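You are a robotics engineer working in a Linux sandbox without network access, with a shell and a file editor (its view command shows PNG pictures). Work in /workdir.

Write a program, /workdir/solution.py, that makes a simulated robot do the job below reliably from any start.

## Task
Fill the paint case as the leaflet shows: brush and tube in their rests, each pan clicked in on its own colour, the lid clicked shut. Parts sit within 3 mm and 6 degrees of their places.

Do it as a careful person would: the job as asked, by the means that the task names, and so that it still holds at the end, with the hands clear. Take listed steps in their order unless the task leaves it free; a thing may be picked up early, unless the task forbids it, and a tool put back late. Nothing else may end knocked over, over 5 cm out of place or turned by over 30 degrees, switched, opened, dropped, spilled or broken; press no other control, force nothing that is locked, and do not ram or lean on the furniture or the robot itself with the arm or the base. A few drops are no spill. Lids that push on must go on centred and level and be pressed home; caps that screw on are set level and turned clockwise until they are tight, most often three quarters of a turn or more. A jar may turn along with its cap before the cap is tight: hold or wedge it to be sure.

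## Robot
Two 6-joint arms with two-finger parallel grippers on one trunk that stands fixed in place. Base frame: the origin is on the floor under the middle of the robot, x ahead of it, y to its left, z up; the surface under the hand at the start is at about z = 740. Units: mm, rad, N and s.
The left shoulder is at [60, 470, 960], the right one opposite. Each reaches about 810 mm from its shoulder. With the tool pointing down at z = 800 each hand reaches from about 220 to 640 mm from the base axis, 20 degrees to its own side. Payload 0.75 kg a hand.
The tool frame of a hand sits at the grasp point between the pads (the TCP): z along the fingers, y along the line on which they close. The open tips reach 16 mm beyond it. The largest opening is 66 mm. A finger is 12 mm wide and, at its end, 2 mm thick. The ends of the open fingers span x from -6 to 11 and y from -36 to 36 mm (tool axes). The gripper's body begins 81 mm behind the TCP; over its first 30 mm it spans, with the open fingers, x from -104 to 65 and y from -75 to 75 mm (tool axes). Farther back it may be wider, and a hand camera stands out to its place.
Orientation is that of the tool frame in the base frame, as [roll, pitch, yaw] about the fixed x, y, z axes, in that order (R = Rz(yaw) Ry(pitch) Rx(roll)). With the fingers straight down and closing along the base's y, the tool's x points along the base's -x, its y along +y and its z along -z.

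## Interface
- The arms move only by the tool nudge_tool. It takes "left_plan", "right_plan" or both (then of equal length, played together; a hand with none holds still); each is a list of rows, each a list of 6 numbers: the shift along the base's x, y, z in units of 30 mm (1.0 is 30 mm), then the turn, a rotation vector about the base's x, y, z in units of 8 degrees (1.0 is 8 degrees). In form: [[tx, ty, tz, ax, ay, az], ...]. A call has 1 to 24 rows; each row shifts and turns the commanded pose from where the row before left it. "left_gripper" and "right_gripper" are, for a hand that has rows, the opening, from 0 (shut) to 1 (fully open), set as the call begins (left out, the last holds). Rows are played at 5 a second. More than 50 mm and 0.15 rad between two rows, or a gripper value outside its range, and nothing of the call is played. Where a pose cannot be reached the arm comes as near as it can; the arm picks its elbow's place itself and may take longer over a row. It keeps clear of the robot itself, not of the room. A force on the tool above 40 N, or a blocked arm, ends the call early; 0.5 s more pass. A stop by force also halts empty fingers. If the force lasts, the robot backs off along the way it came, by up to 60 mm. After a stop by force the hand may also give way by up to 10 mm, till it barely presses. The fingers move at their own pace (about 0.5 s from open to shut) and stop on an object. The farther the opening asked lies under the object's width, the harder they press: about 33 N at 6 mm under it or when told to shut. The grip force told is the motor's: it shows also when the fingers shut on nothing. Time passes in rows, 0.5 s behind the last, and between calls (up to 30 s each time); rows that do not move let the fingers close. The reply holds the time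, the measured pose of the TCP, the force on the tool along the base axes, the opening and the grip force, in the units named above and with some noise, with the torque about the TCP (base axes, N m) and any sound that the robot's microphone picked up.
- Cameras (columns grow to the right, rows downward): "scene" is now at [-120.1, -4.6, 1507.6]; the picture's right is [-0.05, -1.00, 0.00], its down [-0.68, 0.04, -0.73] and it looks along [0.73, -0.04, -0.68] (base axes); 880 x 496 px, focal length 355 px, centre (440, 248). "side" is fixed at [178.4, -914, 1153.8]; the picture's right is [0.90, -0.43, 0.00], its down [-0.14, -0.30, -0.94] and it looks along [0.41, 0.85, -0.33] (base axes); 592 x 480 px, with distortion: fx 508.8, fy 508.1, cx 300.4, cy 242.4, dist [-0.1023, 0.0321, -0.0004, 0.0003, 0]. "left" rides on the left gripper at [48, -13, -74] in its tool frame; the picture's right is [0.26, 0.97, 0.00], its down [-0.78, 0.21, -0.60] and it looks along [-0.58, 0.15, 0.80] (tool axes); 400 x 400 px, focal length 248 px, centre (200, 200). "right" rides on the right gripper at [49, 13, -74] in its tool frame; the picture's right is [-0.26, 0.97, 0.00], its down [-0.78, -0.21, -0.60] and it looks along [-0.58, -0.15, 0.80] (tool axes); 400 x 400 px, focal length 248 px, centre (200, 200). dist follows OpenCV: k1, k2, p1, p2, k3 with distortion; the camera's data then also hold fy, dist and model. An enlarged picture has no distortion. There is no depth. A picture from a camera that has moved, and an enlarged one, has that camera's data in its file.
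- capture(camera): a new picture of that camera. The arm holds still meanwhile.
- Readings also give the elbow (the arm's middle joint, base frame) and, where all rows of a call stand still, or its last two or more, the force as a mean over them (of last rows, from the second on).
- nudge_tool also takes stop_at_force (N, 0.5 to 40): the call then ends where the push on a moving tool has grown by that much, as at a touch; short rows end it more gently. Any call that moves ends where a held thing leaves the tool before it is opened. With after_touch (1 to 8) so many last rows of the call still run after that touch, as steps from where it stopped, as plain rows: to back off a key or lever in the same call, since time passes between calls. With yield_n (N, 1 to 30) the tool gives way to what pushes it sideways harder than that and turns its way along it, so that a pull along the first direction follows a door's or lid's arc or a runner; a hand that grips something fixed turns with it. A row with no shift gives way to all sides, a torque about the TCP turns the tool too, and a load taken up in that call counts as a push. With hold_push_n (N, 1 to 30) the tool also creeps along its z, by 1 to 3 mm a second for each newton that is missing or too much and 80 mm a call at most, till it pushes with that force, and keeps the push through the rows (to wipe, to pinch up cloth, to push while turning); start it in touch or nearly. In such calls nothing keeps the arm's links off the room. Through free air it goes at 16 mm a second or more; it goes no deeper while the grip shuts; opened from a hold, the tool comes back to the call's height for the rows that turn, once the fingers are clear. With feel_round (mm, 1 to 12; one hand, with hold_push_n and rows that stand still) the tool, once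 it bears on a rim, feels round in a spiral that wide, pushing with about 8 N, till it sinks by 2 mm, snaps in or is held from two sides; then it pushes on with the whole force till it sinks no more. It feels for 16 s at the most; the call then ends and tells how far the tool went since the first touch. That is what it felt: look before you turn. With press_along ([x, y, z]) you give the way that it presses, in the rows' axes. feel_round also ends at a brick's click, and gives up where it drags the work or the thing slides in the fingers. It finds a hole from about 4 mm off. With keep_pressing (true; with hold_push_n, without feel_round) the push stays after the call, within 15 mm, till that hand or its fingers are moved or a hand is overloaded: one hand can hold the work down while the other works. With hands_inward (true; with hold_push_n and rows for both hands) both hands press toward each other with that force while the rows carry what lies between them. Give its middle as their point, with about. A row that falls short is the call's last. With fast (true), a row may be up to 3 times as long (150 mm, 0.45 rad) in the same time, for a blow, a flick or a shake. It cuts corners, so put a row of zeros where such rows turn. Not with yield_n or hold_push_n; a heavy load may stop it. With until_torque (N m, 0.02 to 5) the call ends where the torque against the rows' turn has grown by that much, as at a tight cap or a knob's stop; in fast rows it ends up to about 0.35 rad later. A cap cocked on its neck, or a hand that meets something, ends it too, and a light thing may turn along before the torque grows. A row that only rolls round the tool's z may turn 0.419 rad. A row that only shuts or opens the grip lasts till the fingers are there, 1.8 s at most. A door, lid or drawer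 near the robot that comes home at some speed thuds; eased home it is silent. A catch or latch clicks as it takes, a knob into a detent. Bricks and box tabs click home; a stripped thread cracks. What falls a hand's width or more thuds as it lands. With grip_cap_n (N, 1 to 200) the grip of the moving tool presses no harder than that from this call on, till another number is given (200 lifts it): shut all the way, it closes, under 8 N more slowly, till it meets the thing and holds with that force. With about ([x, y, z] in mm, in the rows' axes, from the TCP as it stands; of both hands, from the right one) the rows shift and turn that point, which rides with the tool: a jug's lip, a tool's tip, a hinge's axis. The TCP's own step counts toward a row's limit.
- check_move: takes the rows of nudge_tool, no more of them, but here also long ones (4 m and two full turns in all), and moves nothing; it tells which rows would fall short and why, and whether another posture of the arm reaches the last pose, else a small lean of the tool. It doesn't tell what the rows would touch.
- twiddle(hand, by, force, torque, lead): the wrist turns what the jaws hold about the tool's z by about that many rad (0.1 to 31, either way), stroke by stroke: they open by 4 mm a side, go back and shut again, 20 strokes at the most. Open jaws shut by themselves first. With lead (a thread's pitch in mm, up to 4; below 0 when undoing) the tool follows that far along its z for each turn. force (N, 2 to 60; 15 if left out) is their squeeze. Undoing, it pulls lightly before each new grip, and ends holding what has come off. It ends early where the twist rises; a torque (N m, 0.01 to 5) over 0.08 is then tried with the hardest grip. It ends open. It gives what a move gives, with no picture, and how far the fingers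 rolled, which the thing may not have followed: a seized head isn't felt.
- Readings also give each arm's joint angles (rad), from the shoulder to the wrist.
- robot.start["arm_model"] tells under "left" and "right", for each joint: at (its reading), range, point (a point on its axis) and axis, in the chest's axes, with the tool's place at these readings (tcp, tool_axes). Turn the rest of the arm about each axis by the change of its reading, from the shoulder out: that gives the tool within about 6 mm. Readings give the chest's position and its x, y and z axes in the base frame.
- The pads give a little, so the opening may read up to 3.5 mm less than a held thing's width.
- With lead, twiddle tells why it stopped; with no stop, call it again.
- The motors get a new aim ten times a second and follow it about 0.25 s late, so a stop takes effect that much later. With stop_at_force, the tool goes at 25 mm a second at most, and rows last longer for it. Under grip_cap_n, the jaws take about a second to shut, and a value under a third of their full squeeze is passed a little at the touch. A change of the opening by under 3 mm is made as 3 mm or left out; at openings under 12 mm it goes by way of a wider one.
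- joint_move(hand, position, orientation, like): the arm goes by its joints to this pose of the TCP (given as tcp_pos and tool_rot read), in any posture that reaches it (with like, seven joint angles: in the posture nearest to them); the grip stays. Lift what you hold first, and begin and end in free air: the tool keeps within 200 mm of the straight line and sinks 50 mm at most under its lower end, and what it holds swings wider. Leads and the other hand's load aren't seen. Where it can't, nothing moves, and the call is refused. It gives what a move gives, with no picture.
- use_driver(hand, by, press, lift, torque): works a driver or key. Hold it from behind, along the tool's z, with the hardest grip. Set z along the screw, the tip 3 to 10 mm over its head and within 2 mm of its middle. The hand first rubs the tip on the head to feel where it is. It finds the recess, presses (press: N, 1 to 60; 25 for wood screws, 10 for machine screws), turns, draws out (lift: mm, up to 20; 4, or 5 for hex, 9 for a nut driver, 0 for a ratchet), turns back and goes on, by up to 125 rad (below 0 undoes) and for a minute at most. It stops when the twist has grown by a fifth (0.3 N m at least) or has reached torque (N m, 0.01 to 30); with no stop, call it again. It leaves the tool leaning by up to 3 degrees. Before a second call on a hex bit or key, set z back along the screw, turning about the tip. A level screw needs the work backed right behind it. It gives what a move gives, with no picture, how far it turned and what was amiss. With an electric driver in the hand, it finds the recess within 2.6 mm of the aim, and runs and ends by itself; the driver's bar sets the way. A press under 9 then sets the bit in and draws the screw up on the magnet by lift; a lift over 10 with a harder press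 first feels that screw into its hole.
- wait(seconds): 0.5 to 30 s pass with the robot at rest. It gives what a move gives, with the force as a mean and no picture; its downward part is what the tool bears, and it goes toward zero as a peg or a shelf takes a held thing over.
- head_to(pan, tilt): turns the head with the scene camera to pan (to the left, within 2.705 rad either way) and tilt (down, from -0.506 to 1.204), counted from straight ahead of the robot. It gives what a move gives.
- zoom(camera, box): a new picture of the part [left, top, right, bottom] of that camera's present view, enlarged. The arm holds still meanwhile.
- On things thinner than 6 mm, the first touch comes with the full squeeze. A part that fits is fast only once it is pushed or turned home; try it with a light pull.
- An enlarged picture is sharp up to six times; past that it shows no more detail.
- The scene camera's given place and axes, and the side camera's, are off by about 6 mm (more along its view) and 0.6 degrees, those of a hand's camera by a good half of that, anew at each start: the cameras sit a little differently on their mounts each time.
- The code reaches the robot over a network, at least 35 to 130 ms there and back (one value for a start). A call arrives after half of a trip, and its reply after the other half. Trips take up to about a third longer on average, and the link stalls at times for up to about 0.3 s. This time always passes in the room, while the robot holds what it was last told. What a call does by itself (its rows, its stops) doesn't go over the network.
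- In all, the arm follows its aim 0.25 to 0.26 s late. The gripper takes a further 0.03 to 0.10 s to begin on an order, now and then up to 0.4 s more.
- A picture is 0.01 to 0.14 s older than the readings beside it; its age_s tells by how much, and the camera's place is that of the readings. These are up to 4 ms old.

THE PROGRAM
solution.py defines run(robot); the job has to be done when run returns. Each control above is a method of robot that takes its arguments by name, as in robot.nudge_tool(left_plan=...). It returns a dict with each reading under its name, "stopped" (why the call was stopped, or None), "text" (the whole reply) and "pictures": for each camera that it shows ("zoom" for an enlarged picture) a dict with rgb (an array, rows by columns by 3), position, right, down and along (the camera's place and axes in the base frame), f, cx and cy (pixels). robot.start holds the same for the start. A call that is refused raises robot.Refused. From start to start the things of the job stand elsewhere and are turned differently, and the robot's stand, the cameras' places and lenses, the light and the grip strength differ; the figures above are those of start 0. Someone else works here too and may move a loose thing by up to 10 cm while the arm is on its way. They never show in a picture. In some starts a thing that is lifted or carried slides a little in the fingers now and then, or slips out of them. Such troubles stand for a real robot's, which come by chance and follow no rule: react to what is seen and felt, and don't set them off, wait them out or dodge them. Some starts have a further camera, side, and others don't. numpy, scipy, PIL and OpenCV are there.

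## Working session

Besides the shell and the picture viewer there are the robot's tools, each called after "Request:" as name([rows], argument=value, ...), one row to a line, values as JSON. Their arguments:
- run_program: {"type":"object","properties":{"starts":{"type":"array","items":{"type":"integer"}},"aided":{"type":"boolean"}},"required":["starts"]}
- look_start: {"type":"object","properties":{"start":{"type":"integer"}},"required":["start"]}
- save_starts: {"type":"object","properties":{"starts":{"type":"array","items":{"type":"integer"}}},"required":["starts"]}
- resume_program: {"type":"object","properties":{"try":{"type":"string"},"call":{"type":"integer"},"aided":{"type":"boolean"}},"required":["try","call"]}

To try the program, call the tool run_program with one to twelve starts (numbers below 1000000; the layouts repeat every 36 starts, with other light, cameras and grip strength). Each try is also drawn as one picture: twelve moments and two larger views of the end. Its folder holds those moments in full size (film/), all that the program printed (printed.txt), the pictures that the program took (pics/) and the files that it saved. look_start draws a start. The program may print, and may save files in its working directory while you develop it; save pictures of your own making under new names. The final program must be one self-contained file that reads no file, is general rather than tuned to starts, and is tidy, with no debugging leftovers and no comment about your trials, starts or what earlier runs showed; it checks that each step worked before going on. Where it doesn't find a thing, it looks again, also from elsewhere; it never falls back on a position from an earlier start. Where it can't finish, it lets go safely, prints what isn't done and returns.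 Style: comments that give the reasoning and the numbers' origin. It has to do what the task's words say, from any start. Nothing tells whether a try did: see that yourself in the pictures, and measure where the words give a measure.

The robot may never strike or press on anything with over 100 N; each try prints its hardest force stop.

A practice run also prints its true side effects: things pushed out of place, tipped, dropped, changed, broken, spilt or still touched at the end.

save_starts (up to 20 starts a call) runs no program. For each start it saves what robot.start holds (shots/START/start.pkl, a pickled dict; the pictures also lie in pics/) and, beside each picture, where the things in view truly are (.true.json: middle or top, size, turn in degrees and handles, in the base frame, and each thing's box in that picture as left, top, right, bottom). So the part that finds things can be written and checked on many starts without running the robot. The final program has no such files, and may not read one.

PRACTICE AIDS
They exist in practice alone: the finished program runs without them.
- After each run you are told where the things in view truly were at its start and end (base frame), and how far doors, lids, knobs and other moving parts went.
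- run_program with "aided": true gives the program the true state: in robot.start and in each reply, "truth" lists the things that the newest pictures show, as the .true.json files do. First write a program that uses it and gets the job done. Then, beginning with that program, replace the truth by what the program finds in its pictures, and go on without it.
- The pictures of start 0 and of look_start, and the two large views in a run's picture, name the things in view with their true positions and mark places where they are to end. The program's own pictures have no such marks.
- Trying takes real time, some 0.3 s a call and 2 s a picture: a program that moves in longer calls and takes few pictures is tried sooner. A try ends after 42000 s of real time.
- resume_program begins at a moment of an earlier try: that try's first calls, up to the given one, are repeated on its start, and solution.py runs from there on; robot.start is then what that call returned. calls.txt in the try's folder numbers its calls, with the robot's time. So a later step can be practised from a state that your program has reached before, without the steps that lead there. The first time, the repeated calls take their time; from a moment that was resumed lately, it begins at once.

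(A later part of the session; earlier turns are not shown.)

Request:
run_program(starts=[1,13,33,28,7,20,2,9], aided=true)

```text
start 1: the program ran to its end; ended at 91 s after 53 calls; force stops 0; side effects: none; picture: runs/017_start1/film.png
truly, at the start (base frame, mm): paint case middle [529.0, 86.0, 747.0], turned -14.0 degrees; short brush middle [700.0, 396.0, 754.0], turned -90.0 degrees; paint tube middle [640.0, 373.0, 751.0], turned -174.0 degrees; teal paint pan middle [500.0, 425.0, 751.0], turned 90.0 degrees; red paint pan middle [511.0, 298.0, 751.0], turned 57.0 degrees; black paint pan middle [565.0, 356.0, 751.0], turned 172.0 degrees; yellow paint pan middle [565.0, 425.0, 751.0], turned 90.0 degrees; purple paint pan middle [574.0, 300.0, 751.0], turned 95.0 degrees; white paint pan middle [623.0, 266.0, 751.0], turned 114.0 degrees; green paint pan middle [630.0, 425.0, 751.0], turned 90.0 degrees; pink paint pan middle [562.0, 244.0, 751.0], turned -68.0 degrees; blue paint pan middle [509.0, -175.0, 751.0], turned -145.0 degrees; brown paint pan middle [585.0, -182.0, 751.0], turned 14.0 degrees; orange paint pan middle [629.0, -142.0, 751.0], turned 93.0 degrees; grey paint pan middle [695.0, -138.0, 751.0], turned 93.0 degrees; case lid middle [604.0, -281.0, 762.0], turned 3.0 degrees
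truly, at the end (base frame, mm): paint case middle [529.0, 86.0, 747.0], turned -14.0 degrees; short brush middle [700.0, 396.0, 754.0], turned -90.0 degrees; paint tube middle [640.0, 373.0, 751.0], turned -174.0 degrees; teal paint pan middle [500.0, 425.0, 751.0], turned 90.0 degrees; red paint pan middle [511.0, 298.0, 751.0], turned 57.0 degrees; black paint pan middle [565.0, 356.0, 751.0], turned 172.0 degrees; yellow paint pan middle [565.0, 425.0, 751.0], turned 90.0 degrees; purple paint pan middle [574.0, 300.0, 751.0], turned 95.0 degrees; white paint pan middle [623.0, 266.0, 751.0], turned 114.0 degrees; green paint pan middle [630.0, 425.0, 751.0], turned 90.0 degrees; pink paint pan middle [562.0, 244.0, 751.0], turned -68.0 degrees; blue paint pan middle [509.0, -175.0, 751.0], turned -145.0 degrees; brown paint pan middle [585.0, -182.0, 751.0], turned 14.0 degrees; orange paint pan middle [629.0, -142.0, 751.0], turned 93.0 degrees; grey paint pan middle [695.0, -138.0, 751.0], turned 93.0 degrees; case lid middle [604.0, -281.0, 762.0], turned 3.0 degrees

start 13: the program ran to its end; ended at 92 s after 54 calls; force stops 0; side effects: none; picture: runs/017_start13/film.png
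truly, at the start (base frame, mm): paint case middle [597.0, 47.0, 747.0], turned 28.0 degrees; short brush middle [693.0, 398.0, 754.0], turned -94.0 degrees; paint tube middle [683.0, 267.0, 754.0], turned -94.0 degrees; teal paint pan middle [495.0, 441.0, 751.0], turned 86.0 degrees; red paint pan middle [490.0, 366.0, 751.0], turned 86.0 degrees; black paint pan middle [484.0, 291.0, 751.0], turned 86.0 degrees; yellow paint pan middle [560.0, 436.0, 751.0], turned 86.0 degrees; purple paint pan middle [581.0, 340.0, 751.0], turned -141.0 degrees; white paint pan middle [549.0, 287.0, 751.0], turned 86.0 degrees; green paint pan middle [625.0, 432.0, 751.0], turned 86.0 degrees; pink paint pan middle [620.0, 254.0, 751.0], turned -159.0 degrees; blue paint pan middle [496.0, -178.0, 751.0], turned 90.0 degrees; brown paint pan middle [562.0, -178.0, 751.0], turned 90.0 degrees; orange paint pan middle [628.0, -178.0, 751.0], turned 90.0 degrees; grey paint pan middle [694.0, -178.0, 751.0], turned 90.0 degrees; case lid middle [593.0, -292.0, 762.0], turned -174.0 degrees
truly, at the end (base frame, mm): paint case middle [597.0, 47.0, 747.0], turned 28.0 degrees; short brush middle [693.0, 398.0, 754.0], turned -94.0 degrees; paint tube middle [683.0, 267.0, 754.0], turned -94.0 degrees; teal paint pan middle [495.0, 441.0, 751.0], turned 86.0 degrees; red paint pan middle [490.0, 366.0, 751.0], turned 86.0 degrees; black paint pan middle [484.0, 291.0, 751.0], turned 86.0 degrees; yellow paint pan middle [560.0, 436.0, 751.0], turned 86.0 degrees; purple paint pan middle [581.0, 340.0, 751.0], turned -141.0 degrees; white paint pan middle [549.0, 287.0, 751.0], turned 86.0 degrees; green paint pan middle [625.0, 432.0, 751.0], turned 86.0 degrees; pink paint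 pan middle [620.0, 254.0, 751.0], turned -159.0 degrees; blue paint pan middle [496.0, -178.0, 751.0], turned 90.0 degrees; brown paint pan middle [562.0, -178.0, 751.0], turned 90.0 degrees; orange paint pan middle [628.0, -178.0, 751.0], turned 90.0 degrees; grey paint pan middle [694.0, -178.0, 751.0], turned 90.0 degrees; case lid middle [593.0, -292.0, 762.0], turned -174.0 degrees

start 33: the program ran to its end; ended at 93 s after 54 calls; force stops 0; side effects: none; picture: runs/017_start33/film.png
truly, at the start (base frame, mm): paint case middle [549.0, -119.0, 747.0], turned -145.0 degrees; short brush middle [700.0, 246.0, 754.0], turned -90.0 degrees; paint tube middle [701.0, 147.0, 751.0], turned 4.0 degrees; teal paint pan middle [500.0, 275.0, 751.0], turned 90.0 degrees; red paint pan middle [488.0, 224.0, 751.0], turned -104.0 degrees; black paint pan middle [486.0, 109.0, 751.0], turned 178.0 degrees; yellow paint pan middle [565.0, 275.0, 751.0], turned 90.0 degrees; purple paint pan middle [572.0, 180.0, 751.0], turned -49.0 degrees; white paint pan middle [595.0, 97.0, 751.0], turned -144.0 degrees; green paint pan middle [630.0, 275.0, 751.0], turned 90.0 degrees; pink paint pan middle [628.0, 228.0, 751.0], turned 18.0 degrees; blue paint pan middle [469.0, -325.0, 751.0], turned 94.0 degrees; brown paint pan middle [535.0, -321.0, 751.0], turned 94.0 degrees; orange paint pan middle [601.0, -317.0, 751.0], turned 94.0 degrees; grey paint pan middle [671.0, -346.0, 751.0], turned 41.0 degrees; case lid middle [576.0, -456.0, 762.0], turned 4.0 degrees
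truly, at the end (base frame, mm): paint case middle [549.0, -119.0, 747.0], turned -145.0 degrees; short brush middle [700.0, 246.0, 754.0], turned -90.0 degrees; paint tube middle [701.0, 147.0, 751.0], turned 4.0 degrees; teal paint pan middle [500.0, 275.0, 751.0], turned 90.0 degrees; red paint pan middle [488.0, 224.0, 751.0], turned -104.0 degrees; black paint pan middle [486.0, 109.0, 751.0], turned 178.0 degrees; yellow paint pan middle [565.0, 275.0, 751.0], turned 90.0 degrees; purple paint pan middle [572.0, 180.0, 751.0], turned -49.0 degrees; white paint pan middle [595.0, 97.0, 751.0], turned -144.0 degrees; green paint pan middle [630.0, 275.0, 751.0], turned 90.0 degrees; pink paint pan middle [628.0, 228.0, 751.0], turned 18.0 degrees; blue paint pan middle [469.0, -325.0, 751.0], turned 94.0 degrees; brown paint pan middle [535.0, -321.0, 751.0], turned 94.0 degrees; orange paint pan middle [601.0, -317.0, 751.0], turned 94.0 degrees; grey paint pan middle [671.0, -346.0, 751.0], turned 41.0 degrees; case lid middle [576.0, -456.0, 762.0], turned 4.0 degrees

start 28: the program ran to its end; ended at 92 s after 54 calls; force stops 0; side effects: none; picture: runs/017_start28/film.png
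truly, at the start (base frame, mm): paint case middle [568.0, -40.0, 747.0], turned 25.0 degrees; short brush middle [700.0, 346.0, 754.0], turned -90.0 degrees; paint tube middle [700.0, 215.0, 754.0], turned -90.0 degrees; teal paint pan middle [500.0, 375.0, 751.0], turned 90.0 degrees; red paint pan middle [500.0, 300.0, 751.0], turned 90.0 degrees; black paint pan middle [531.0, 221.0, 751.0], turned -136.0 degrees; yellow paint pan middle [565.0, 375.0, 751.0], turned 90.0 degrees; purple paint pan middle [653.0, 207.0, 751.0], turned -143.0 degrees; white paint pan middle [598.0, 221.0, 751.0], turned 10.0 degrees; green paint pan middle [630.0, 375.0, 751.0], turned 90.0 degrees; pink paint pan middle [648.0, 263.0, 751.0], turned -1.0 degrees; blue paint pan middle [496.0, -228.0, 751.0], turned 90.0 degrees; brown paint pan middle [562.0, -228.0, 751.0], turned 90.0 degrees; orange paint pan middle [628.0, -228.0, 751.0], turned 90.0 degrees; grey paint pan middle [681.0, -263.0, 751.0], turned 145.0 degrees; case lid middle [595.0, -365.0, 762.0], turned 0.0 degrees
truly, at the end (base frame, mm): paint case middle [568.0, -40.0, 747.0], turned 25.0 degrees; short brush middle [700.0, 346.0, 754.0], turned -90.0 degrees; paint tube middle [700.0, 215.0, 754.0], turned -90.0 degrees; teal paint pan middle [500.0, 375.0, 751.0], turned 90.0 degrees; red paint pan middle [500.0, 300.0, 751.0], turned 90.0 degrees; black paint pan middle [531.0, 221.0, 751.0], turned -136.0 degrees; yellow paint pan middle [565.0, 375.0, 751.0], turned 90.0 degrees; purple paint pan middle [653.0, 207.0, 751.0], turned -143.0 degrees; white paint pan middle [598.0, 221.0, 751.0], turned 10.0 degrees; green paint pan middle [630.0, 375.0, 751.0], turned 90.0 degrees; pink paint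 pan middle [648.0, 263.0, 751.0], turned -1.0 degrees; blue paint pan middle [496.0, -228.0, 751.0], turned 90.0 degrees; brown paint pan middle [562.0, -228.0, 751.0], turned 90.0 degrees; orange paint pan middle [628.0, -228.0, 751.0], turned 90.0 degrees; grey paint pan middle [681.0, -263.0, 751.0], turned 145.0 degrees; case lid middle [595.0, -365.0, 762.0], turned 0.0 degrees

start 7: the program ran to its end; ended at 95 s after 54 calls; force stops 0; side effects: none; picture: runs/017_start7/film.png
truly, at the start (base frame, mm): paint case middle [475.0, 60.0, 747.0], turned -173.0 degrees; short brush middle [638.0, 401.0, 754.0], turned -87.0 degrees; paint tube middle [454.0, 254.0, 751.0], turned 46.0 degrees; teal paint pan middle [437.0, 421.0, 751.0], turned 93.0 degrees; red paint pan middle [471.0, 376.0, 751.0], turned -75.0 degrees; black paint pan middle [570.0, 272.0, 751.0], turned 25.0 degrees; yellow paint pan middle [502.0, 424.0, 751.0], turned 93.0 degrees; purple paint pan middle [523.0, 359.0, 751.0], turned -155.0 degrees; white paint pan middle [516.0, 298.0, 751.0], turned -165.0 degrees; green paint pan middle [567.0, 427.0, 751.0], turned 93.0 degrees; pink paint pan middle [600.0, 341.0, 751.0], turned 93.0 degrees; blue paint pan middle [447.0, -156.0, 751.0], turned 84.0 degrees; brown paint pan middle [513.0, -162.0, 751.0], turned 84.0 degrees; orange paint pan middle [567.0, -199.0, 751.0], turned -171.0 degrees; grey paint pan middle [644.0, -175.0, 751.0], turned 84.0 degrees; case lid middle [532.0, -302.0, 762.0], turned -6.0 degrees
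truly, at the end (base frame, mm): paint case middle [475.0, 60.0, 747.0], turned -173.0 degrees; short brush middle [638.0, 401.0, 754.0], turned -87.0 degrees; paint tube middle [454.0, 254.0, 751.0], turned 46.0 degrees; teal paint pan middle [437.0, 421.0, 751.0], turned 93.0 degrees; red paint pan middle [471.0, 376.0, 751.0], turned -75.0 degrees; black paint pan middle [570.0, 272.0, 751.0], turned 25.0 degrees; yellow paint pan middle [502.0, 424.0, 751.0], turned 93.0 degrees; purple paint pan middle [523.0, 359.0, 751.0], turned -155.0 degrees; white paint pan middle [516.0, 298.0, 751.0], turned -165.0 degrees; green paint pan middle [567.0, 427.0, 751.0], turned 93.0 degrees; pink paint pan middle [600.0, 341.0, 751.0], turned 93.0 degrees; blue paint pan middle [447.0, -156.0, 751.0], turned 84.0 degrees; brown paint pan middle [513.0, -162.0, 751.0], turned 84.0 degrees; orange paint pan middle [567.0, -199.0, 751.0], turned -171.0 degrees; grey paint pan middle [644.0, -175.0, 751.0], turned 84.0 degrees; case lid middle [532.0, -302.0, 762.0], turned -6.0 degrees

start 20: the program ran to its end; ended at 90 s after 53 calls; force stops 0; side effects: none; picture: runs/017_start20/film.png
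truly, at the start (base frame, mm): paint case middle [547.0, -85.0, 747.0], turned 28.0 degrees; short brush middle [641.0, 250.0, 754.0], turned -89.0 degrees; paint tube middle [568.0, 102.0, 751.0], turned 112.0 degrees; teal paint pan middle [441.0, 274.0, 751.0], turned 91.0 degrees; red paint pan middle [477.0, 180.0, 751.0], turned 6.0 degrees; black paint pan middle [444.0, 124.0, 751.0], turned 91.0 degrees; yellow paint pan middle [506.0, 276.0, 751.0], turned 91.0 degrees; purple paint pan middle [516.0, 229.0, 751.0], turned -170.0 degrees; white paint pan middle [531.0, 165.0, 751.0], turned -177.0 degrees; green paint pan middle [571.0, 277.0, 751.0], turned 91.0 degrees; pink paint pan middle [585.0, 216.0, 751.0], turned 114.0 degrees; blue paint pan middle [446.0, -328.0, 751.0], turned 90.0 degrees; brown paint pan middle [512.0, -328.0, 751.0], turned 90.0 degrees; orange paint pan middle [588.0, -369.0, 751.0], turned -87.0 degrees; grey paint pan middle [644.0, -328.0, 751.0], turned 90.0 degrees; case lid middle [545.0, -465.0, 762.0], turned 0.0 degrees
truly, at the end (base frame, mm): paint case middle [547.0, -85.0, 747.0], turned 28.0 degrees; short brush middle [641.0, 250.0, 754.0], turned -89.0 degrees; paint tube middle [568.0, 102.0, 751.0], turned 112.0 degrees; teal paint pan middle [441.0, 274.0, 751.0], turned 91.0 degrees; red paint pan middle [477.0, 180.0, 751.0], turned 6.0 degrees; black paint pan middle [444.0, 124.0, 751.0], turned 91.0 degrees; yellow paint pan middle [506.0, 276.0, 751.0], turned 91.0 degrees; purple paint pan middle [516.0, 229.0, 751.0], turned -170.0 degrees; white paint pan middle [531.0, 165.0, 751.0], turned -177.0 degrees; green paint pan middle [571.0, 277.0, 751.0], turned 91.0 degrees; pink paint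 pan middle [585.0, 216.0, 751.0], turned 114.0 degrees; blue paint pan middle [446.0, -328.0, 751.0], turned 90.0 degrees; brown paint pan middle [512.0, -328.0, 751.0], turned 90.0 degrees; orange paint pan middle [588.0, -369.0, 751.0], turned -87.0 degrees; grey paint pan middle [644.0, -328.0, 751.0], turned 90.0 degrees; case lid middle [545.0, -465.0, 762.0], turned 0.0 degrees

start 2: the program ran to its end; ended at 92 s after 54 calls; force stops 0; side effects: none; picture: runs/017_start2/film.png
truly, at the start (base frame, mm): paint case middle [491.0, -130.0, 747.0], turned 36.0 degrees; short brush middle [631.0, 207.0, 754.0], turned -92.0 degrees; paint tube middle [573.0, 84.0, 751.0], turned -67.0 degrees; teal paint pan middle [433.0, 244.0, 751.0], turned 88.0 degrees; red paint pan middle [485.0, 194.0, 751.0], turned 116.0 degrees; black paint pan middle [426.0, 94.0, 751.0], turned 88.0 degrees; yellow paint pan middle [498.0, 242.0, 751.0], turned 88.0 degrees; purple paint pan middle [482.0, 143.0, 751.0], turned -87.0 degrees; white paint pan middle [491.0, 92.0, 751.0], turned 88.0 degrees; green paint pan middle [563.0, 239.0, 751.0], turned 88.0 degrees; pink paint pan middle [586.0, 176.0, 751.0], turned -27.0 degrees; blue paint pan middle [440.0, -358.0, 751.0], turned 95.0 degrees; brown paint pan middle [497.0, -375.0, 751.0], turned -87.0 degrees; orange paint pan middle [571.0, -346.0, 751.0], turned 95.0 degrees; grey paint pan middle [644.0, -326.0, 751.0], turned -140.0 degrees; case lid middle [550.0, -486.0, 762.0], turned 5.0 degrees
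truly, at the end (base frame, mm): paint case middle [491.0, -130.0, 747.0], turned 36.0 degrees; short brush middle [631.0, 207.0, 754.0], turned -92.0 degrees; paint tube middle [573.0, 84.0, 751.0], turned -67.0 degrees; teal paint pan middle [433.0, 244.0, 751.0], turned 88.0 degrees; red paint pan middle [485.0, 194.0, 751.0], turned 116.0 degrees; black paint pan middle [426.0, 94.0, 751.0], turned 88.0 degrees; yellow paint pan middle [498.0, 242.0, 751.0], turned 88.0 degrees; purple paint pan middle [482.0, 143.0, 751.0], turned -87.0 degrees; white paint pan middle [491.0, 92.0, 751.0], turned 88.0 degrees; green paint pan middle [563.0, 239.0, 751.0], turned 88.0 degrees; pink paint pan middle [586.0, 176.0, 751.0], turned -27.0 degrees; blue paint pan middle [440.0, -358.0, 751.0], turned 95.0 degrees; brown paint pan middle [497.0, -375.0, 751.0], turned -87.0 degrees; orange paint pan middle [571.0, -346.0, 751.0], turned 95.0 degrees; grey paint pan middle [644.0, -326.0, 751.0], turned -140.0 degrees; case lid middle [550.0, -486.0, 762.0], turned 5.0 degrees

start 9: the program ran to its end; ended at 94 s after 54 calls; force stops 0; side effects: none; picture: runs/017_start9/film.png
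truly, at the start (base frame, mm): paint case middle [545.0, -63.0, 747.0], turned -45.0 degrees; short brush middle [630.0, 297.0, 754.0], turned -88.0 degrees; paint tube middle [468.0, 126.0, 751.0], turned 8.0 degrees; teal paint pan middle [429.0, 320.0, 751.0], turned 92.0 degrees; red paint pan middle [432.0, 245.0, 751.0], turned 92.0 degrees; black paint pan middle [434.0, 170.0, 751.0], turned 92.0 degrees; yellow paint pan middle [494.0, 322.0, 751.0], turned 92.0 degrees; purple paint pan middle [485.0, 218.0, 751.0], turned -160.0 degrees; white paint pan middle [548.0, 250.0, 751.0], turned -29.0 degrees; green paint pan middle [559.0, 324.0, 751.0], turned 92.0 degrees; pink paint pan middle [549.0, 172.0, 751.0], turned -35.0 degrees; blue paint pan middle [441.0, -281.0, 751.0], turned 88.0 degrees; brown paint pan middle [490.0, -282.0, 751.0], turned 125.0 degrees; orange paint pan middle [558.0, -289.0, 751.0], turned -124.0 degrees; grey paint pan middle [648.0, -315.0, 751.0], turned 118.0 degrees; case lid middle [536.0, -421.0, 762.0], turned -2.0 degrees
truly, at the end (base frame, mm): paint case middle [545.0, -63.0, 747.0], turned -45.0 degrees; short brush middle [630.0, 297.0, 754.0], turned -88.0 degrees; paint tube middle [468.0, 126.0, 751.0], turned 8.0 degrees; teal paint pan middle [429.0, 320.0, 751.0], turned 92.0 degrees; red paint pan middle [432.0, 245.0, 751.0], turned 92.0 degrees; black paint pan middle [434.0, 170.0, 751.0], turned 92.0 degrees; yellow paint pan middle [494.0, 322.0, 751.0], turned 92.0 degrees; purple paint pan middle [485.0, 218.0, 751.0], turned -160.0 degrees; white paint pan middle [548.0, 250.0, 751.0], turned -29.0 degrees; green paint pan middle [559.0, 324.0, 751.0], turned 92.0 degrees; pink paint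 pan middle [549.0, 172.0, 751.0], turned -35.0 degrees; blue paint pan middle [441.0, -281.0, 751.0], turned 88.0 degrees; brown paint pan middle [490.0, -282.0, 751.0], turned 125.0 degrees; orange paint pan middle [558.0, -289.0, 751.0], turned -124.0 degrees; grey paint pan middle [648.0, -315.0, 751.0], turned 118.0 degrees; case lid middle [536.0, -421.0, 762.0], turned -2.0 degrees
```

```bash
cd /workdir && ls && ls dev && cat dev/p1_arm.py
```

```text
dev
mont.py
pics
runs
shots
solution.py
start0
summ.py
__pycache__
a1.py
k2.py
kin.py
p1_arm.py
pnp.py
t1.py
t10.py
t11.py
t12.py
t2.py
t3.py
t4.py
t5.py
t6.py
t7.py
t8.py
t9.py
u.py
import cv2
import numpy as np
from scipy.optimize import least_squares
from scipy.spatial.transform import Rotation


class Trouble(Exception):
    """A step did not go as planned; the job looks again and retries."""


# ---------------------------------------------------------------- geometry

def turn(vector):
    return cv2.Rodrigues(np.asarray(vector, float))[0]


def turn_vector(matrix):
    return Rotation.from_matrix(matrix).as_rotvec()


def about_x(a):
    return np.array([[1, 0, 0], [0, np.cos(a), -np.sin(a)], [0, np.sin(a), np.cos(a)]])


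def about_y(a):
    return np.array([[np.cos(a), 0, np.sin(a)], [0, 1, 0], [-np.sin(a), 0, np.cos(a)]])


def about_z(a):
    return np.array([[np.cos(a), -np.sin(a), 0], [np.sin(a), np.cos(a), 0], [0, 0, 1]])


def frame(position=(0, 0, 0), axes=np.eye(3)):
    pose = np.eye(4)
    pose[:3, :3], pose[:3, 3] = axes, position
    return pose


def flat(x, y, z, yaw=0.0):
    return frame((x, y, z), about_z(yaw))


def offset(six):
    """The pose of a shift (first three numbers) and a rotation vector (last three)."""
    return frame(six[:3], turn(six[3:]))


def difference(pose, other):
    """The six numbers for which pose @ offset(six) is other."""
    between = inverse(pose) @ other
    return np.r_[between[:3, 3], turn_vector(between[:3, :3])]


def inverse(pose):
    return frame(-pose[:3, 3] @ pose[:3, :3], pose[:3, :3].T)


def apply(pose, points):
    return points @ pose[:3, :3].T + pose[:3, 3]


def raised(pose, by):
    return frame((0, 0, by)) @ pose


def yaw_of(pose):
    return np.arctan2(pose[1, 0], pose[0, 0])


def wrap(angle):
    return (angle + np.pi) % (2 * np.pi) - np.pi


def leaning(azimuth, lean, spin=0.0):
    """Tool axes with the fingers leaning from straight down toward an azimuth."""
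    return about_z(azimuth) @ about_y(np.pi - lean) @ about_z(spin)


norm, rad = np.linalg.norm, np.radians


# ---------------------------------------------------------------- the arms

# The middle of the fingers' ends in the tool frame. All hand poses below refer to this point.
TIP = frame((3.6, 0, 16.75))
FULL_OPENING = 66.0

# The soft joints, shoulder to wrist, measured with the hand 540 mm out: how far the command has
# to lead a joint to carry the arm's weight (SAG) and to beat its friction (PLAY), in rad, and
# how stiff the joint is, in N mm per rad.
SAG = np.array([0, -20, -8, 0, -2, 0]) * 1e-3
PLAY = np.array([2, 15, 8.5, 3.5, 4.5, 1.5]) * 1e-3
STIFFNESS = np.array([200, 300, 230, 60, 80, 40]) * 1e3


class Arm:
    """One arm in closed form, with its soft joints made to arrive where they are sent.

    Joint angles are as read, with the waist and the two rolls counted the left arm's way.
    `errors` is what the true angles have on top; the calibration finds it.
    """

    def __init__(self, robot, side):
        self.robot, self.side = robot, side
        model = robot.start["arm_model"][side]
        points = np.array(model["point"])
        upper = points[3] - points[1]
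        self.shoulder = points[1] + robot.start["chest position"]
        self.lengths = norm([upper, points[5] - points[3], model["tcp"] - points[5]], axis=1)
        self.crank = np.arctan2(np.cross((0, 0, 1), upper) @ model["axis"][1], upper[2]) - model["at"][1]
        self.limits = np.array(model["range"])[[0, 1, 3, 4, 5, 6]]
        self.errors = np.zeros(6)
        self.trim = np.zeros(6)
        self.command = None
        self.take(robot.start)

    # -- kinematics

    def forward(self, q):
        waist = about_z(-q[0])
        forearm = waist @ about_y(q[1] + q[2])
        tool = forearm @ about_z(-q[3]) @ about_y(q[4]) @ about_z(-q[5])
        upper = waist @ about_y(q[1] + self.crank)
        return frame(self.shoulder + self.lengths @ [upper[:, 2], forearm[:, 2], tool[:, 2]], tool)

    def backward(self, tool):
        a, b, c = self.lengths
        wrist = tool[:3, 3] - c * tool[:3, 2] - self.shoulder
        d = norm(wrist)
        slope = np.arccos(wrist[2] / d)
        upper = slope - np.arccos(min(1, (a * a + d * d - b * b) / (2 * a * d)))
        forearm = slope + np.arccos(min(1, (b * b + d * d - a * a) / (2 * b * d)))
        waist = -np.arctan2(wrist[1], wrist[0])
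        rest = (about_z(-waist) @ about_y(forearm)).T @ tool[:3, :3]
        return np.array([waist, upper - self.crank, forearm - upper + self.crank,
                         -np.arctan2(rest[1, 2], rest[0, 2]), np.arccos(rest[2, 2]),
                         -np.arctan2(rest[2, 1], -rest[2, 0])])

    def hand_at(self, q):
        return self.forward(q + self.errors) @ TIP

    def joints_for(self, hand):
        return self.backward(hand @ inverse(TIP)) - self.errors

    def room(self, q):
        """How far (rad) a posture is from the joints' limits, a straight elbow and a straight wrist."""
        return min(*(q - self.limits[:, 0]), *(self.limits[:, 1] - q), q[2] - self.crank - 0.25, q[4] - 0.2)

    def levers(self, q):
        """The fingertips' shift for each joint's turn, mm per rad, one row a joint."""
        here = self.hand_at(q)[:3, 3]
        return np.array([self.hand_at(q + step)[:3, 3] - here for step in np.eye(6) * 1e-5]) * 1e5

    def bearing(self, point):
        return np.arctan2(point[1] - self.shoulder[1], point[0] - self.shoulder[0])

    # -- readings

    def take(self, reply):
        self.reply = reply
        axes = Rotation.from_euler("xyz", reply[self.side + "_tool_rot"]).as_matrix()
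        self.q = self.backward(frame(reply[self.side + "_tcp_pos"], axes))
        self.width = reply[self.side + "_width"]
        self.force = np.array(reply.get(self.side + "_mean force", reply[self.side + "_ft_force"]))

    @property
    def hand(self):
        return self.hand_at(self.q)

    # -- moving

    def lead(self, q, heading=0):
        """The joint command that holds the arm at q, or drives it there with the joints' heading."""
        load = np.ones(6)
        load[1] = norm(self.forward(q)[:2, 3] - self.shoulder[:2]) / 540
        return q + self.trim + SAG * load + heading * PLAY * (0.25 + 0.75 * load)

    def send(self, commands, **options):
        """Play joint commands as rows, and return the replies' text."""
        rows = []
        for q in commands:
            goal = self.forward(q)
            shift = goal[:3, 3] - self.command[:3, 3]
            swing = turn_vector(goal[:3, :3] @ self.command[:3, :3].T)
            parts = int(max(norm(shift) / 48, norm(swing) / 0.14)) + 1
            rows += [(np.r_[shift / 30, swing / rad(8)] / parts).round(7).tolist()] * parts
            self.command = goal
        text = ""
        for first in range(0, len(rows), 24):
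            self.take(self.robot.nudge_tool(**{self.side + "_plan": rows[first:first + 24]}, **options))
            text += self.reply["text"]
            if self.reply["stopped"]:
                self.command = self.forward(self.q)
                raise Trouble(f"the {self.side} arm stopped: {self.reply['stopped']}")
        return text

    def follow(self, path, opening=None):
        """Drive the joints along a path and leave them in the middle of their play, where they don't creep."""
        commands, heading, last = [], np.zeros(6), self.q
        for q in path:
            heading = np.where(abs(q - last) > 1e-5, np.sign(q - last), heading)
            commands.append(self.lead(q, heading))
            last = q
        options = {} if opening is None else {self.side + "_gripper": opening / FULL_OPENING}
        self.send(commands + [commands[-1], self.lead(last)], **options)
        # Half of each miss is noise, the other half is worth keeping.
        self.trim += 0.5 * np.clip(last - self.q, -0.012, 0.012)

    def line(self, start, goal, steps=None):
        """Joint angles along a straight line on which a level load stays level; None if there is none."""
        change = goal[:3, :3] @ start[:3, :3].T
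        twist = np.arctan2(change[1, 0] - change[0, 1], change[0, 0] + change[1, 1])
        swing = turn_vector(about_z(-twist) @ change)
        shift = goal[:3, 3] - start[:3, 3]
        for yaw in (twist, twist - np.copysign(2 * np.pi, twist)):
            count = steps or int(max(norm(shift) / 20, (abs(yaw) + norm(swing)) / 0.08)) + 3
            path = np.array([self.joints_for(frame(start[:3, 3] + t * shift,
                                                   about_z(t * yaw) @ turn(t * swing) @ start[:3, :3]))
                             for t in eased(count)])
            if abs(np.diff(path, axis=0)).max() < 1.5 and min(map(self.room, path[1:])) > 0:
                return path[1:]
        return None

    def go(self, *hands, opening=None):
        """Straight lines through the given hand poses."""
        paths = [self.line(start, goal) for start, goal in zip((self.hand,) + hands, hands)]
        if any(path is None for path in paths):
            raise Trouble(f"the {self.side} arm has no straight way there")
        self.follow(np.vstack(paths), opening)

    def swing(self, hand, opening=None):
        """By the joints to a hand pose: for the empty hand in free air."""
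        change = self.joints_for(hand) - self.q
        count = int(max(norm(hand[:3, 3] - self.hand[:3, 3]) / 26, abs(change).max() / 0.1)) + 3
        self.follow(self.q + eased(count)[1:, None] * change, opening)

    def home(self):
        """Out of the scene camera's view. This is an absolute move, so the command is known after it."""
        side = np.sign(self.shoulder[1])
        tool = frame((250, 450 * side, 1020), leaning(0, 0))
        like = np.insert(self.backward(tool) * (side, 1, 1, side, 1, side), 2, 0)
        self.take(self.robot.joint_move(hand=self.side, position=tool[:3, 3].tolist(),
                                        orientation=[np.pi, 0, np.pi], like=like.tolist()))
        self.command = tool


def eased(count):
    return (1 - np.cos(np.arange(count + 1) / count * np.pi)) / 2
```

```bash
cd /workdir && cat solution.py && ls runs/017_start1 runs/017_start1/pics && cat mont.py
```

```text
import sys; sys.path.insert(0,'/workdir/dev')
from p1_arm import *
import pickle
def run(robot):
    robot.head_to(pan=0,tilt=.8); log=[]
    L,R=Arm(robot,'left'),Arm(robot,'right'); truth={t['name']:t for t in robot.start['truth']}
    def cap(tag,A):
        p=robot.capture(camera=A.side)['pictures'][A.side]; log.append((tag,A.side,A.width,p))
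    for A in L,R: A.home()
    for A in L,R: cap('fingers',A)
    p=robot.capture(camera='scene')['pictures']['scene']; log.append(('scene',None,0,p))
    P=np.array([[215,0,740],[790,0,780]])-p['position']; v=p['cy']+p['f']*(P@p['down'])/(P@p['along']); h=v[0]-v[1]; w=h*880/496
    for u in (p['cx']-w+4,p['cx']-4):
        o=robot.zoom(camera='scene',box=[int(u),int(v[1]),int(u+w),int(v[0])]); log.append(('tile',None,0,o['pictures']['zoom']))
        truth.update({t['name']:t for t in o.get('truth',[])})
    def view(A,point,dist,lean,spin,da=0,opening=66):
        for l in range(lean,70,3):
            G=frame(point,leaning(A.bearing(point)+rad(da),rad(l),rad(spin)))@frame((0,0,-dist))
            if A.room(A.joints_for(G))>.05: A.swing(G,opening); return True
    c=truth['paint case']['centre']
    for A in L,R:
        for dist,lean,spin,da in((210,15,0,0),(150,35,0,0),(230,0,70,20),(170,10,-70,-20)):
            if view(A,c,dist+(60 if np.hypot(*(c-A.shoulder)[:2])>700 else 0),lean,spin,da): cap('case',A)
        for name in (('white paint pan','black paint pan','red paint pan','paint tube','short brush') if A is L else ('grey paint pan','blue paint pan','case lid')):
            t=np.array(truth[name]['centre']); G=raised(A.hand,max(0,860-A.hand[2,3])); 
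            spin=0
            if 'pan' not in name: spin=np.degrees(wrap(2*(A.bearing(t)-rad(truth[name]['yaw'])))/2)
            A.swing(G)
            if view(A,t+(0,0,20 if 'lid' in name else 0),55,12,spin): cap(name,A)
        A.swing(raised(A.hand,80)); A.home()
    pickle.dump((log,{a:b for a,b in robot.start.items() if a!='pictures'},truth),open('log.pkl','wb'))
runs/017_start1:
calls.txt
film
film.png
log.pkl
pics
printed.txt
solution.py

runs/017_start1/pics:
000_left.json
000_left.png
000_right.json
000_right.png
000_scene.json
000_scene.png
000_side.json
000_side.png
004_left.json
004_left.png
005_right.json
005_right.png
007_scene.json
007_scene.png
008_zoom.json
008_zoom.png
009_zoom.json
009_zoom.png
011_left.json
011_left.png
014_left.json
014_left.png
016_left.json
016_left.png
019_left.json
019_left.png
022_left.json
022_left.png
026_left.json
026_left.png
030_left.json
030_left.png
033_left.json
033_left.png
037_left.json
037_left.png
043_right.json
043_right.png
045_right.json
045_right.png
048_right.json
048_right.png
052_right.json
052_right.png
056_right.json
056_right.png
060_right.json
060_right.png
063_right.json
063_right.png
import sys,cv2,numpy as np
# usage: mont.py out cols height files...
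out,cols,h=sys.argv[1],int(sys.argv[2]),int(sys.argv[3])
ims=[]
for f in sys.argv[4:]:
    im=cv2.imread(f); s=h/im.shape[0]
    im=cv2.resize(im,(int(im.shape[1]*s),h),interpolation=cv2.INTER_AREA if s<1 else cv2.INTER_CUBIC)
    cv2.putText(im,f.split('/')[-1][:-4],(3,14),0,0.45,(0,0,255),1)
    ims.append(im)
rows=[np.hstack(ims[i:i+cols]) for i in range(0,len(ims),cols)]
w=max(r.shape[1] for r in rows)
cv2.imwrite(out,np.vstack([np.pad(r,((0,0),(0,w-r.shape[1]),(0,0))) for r in rows]))
```

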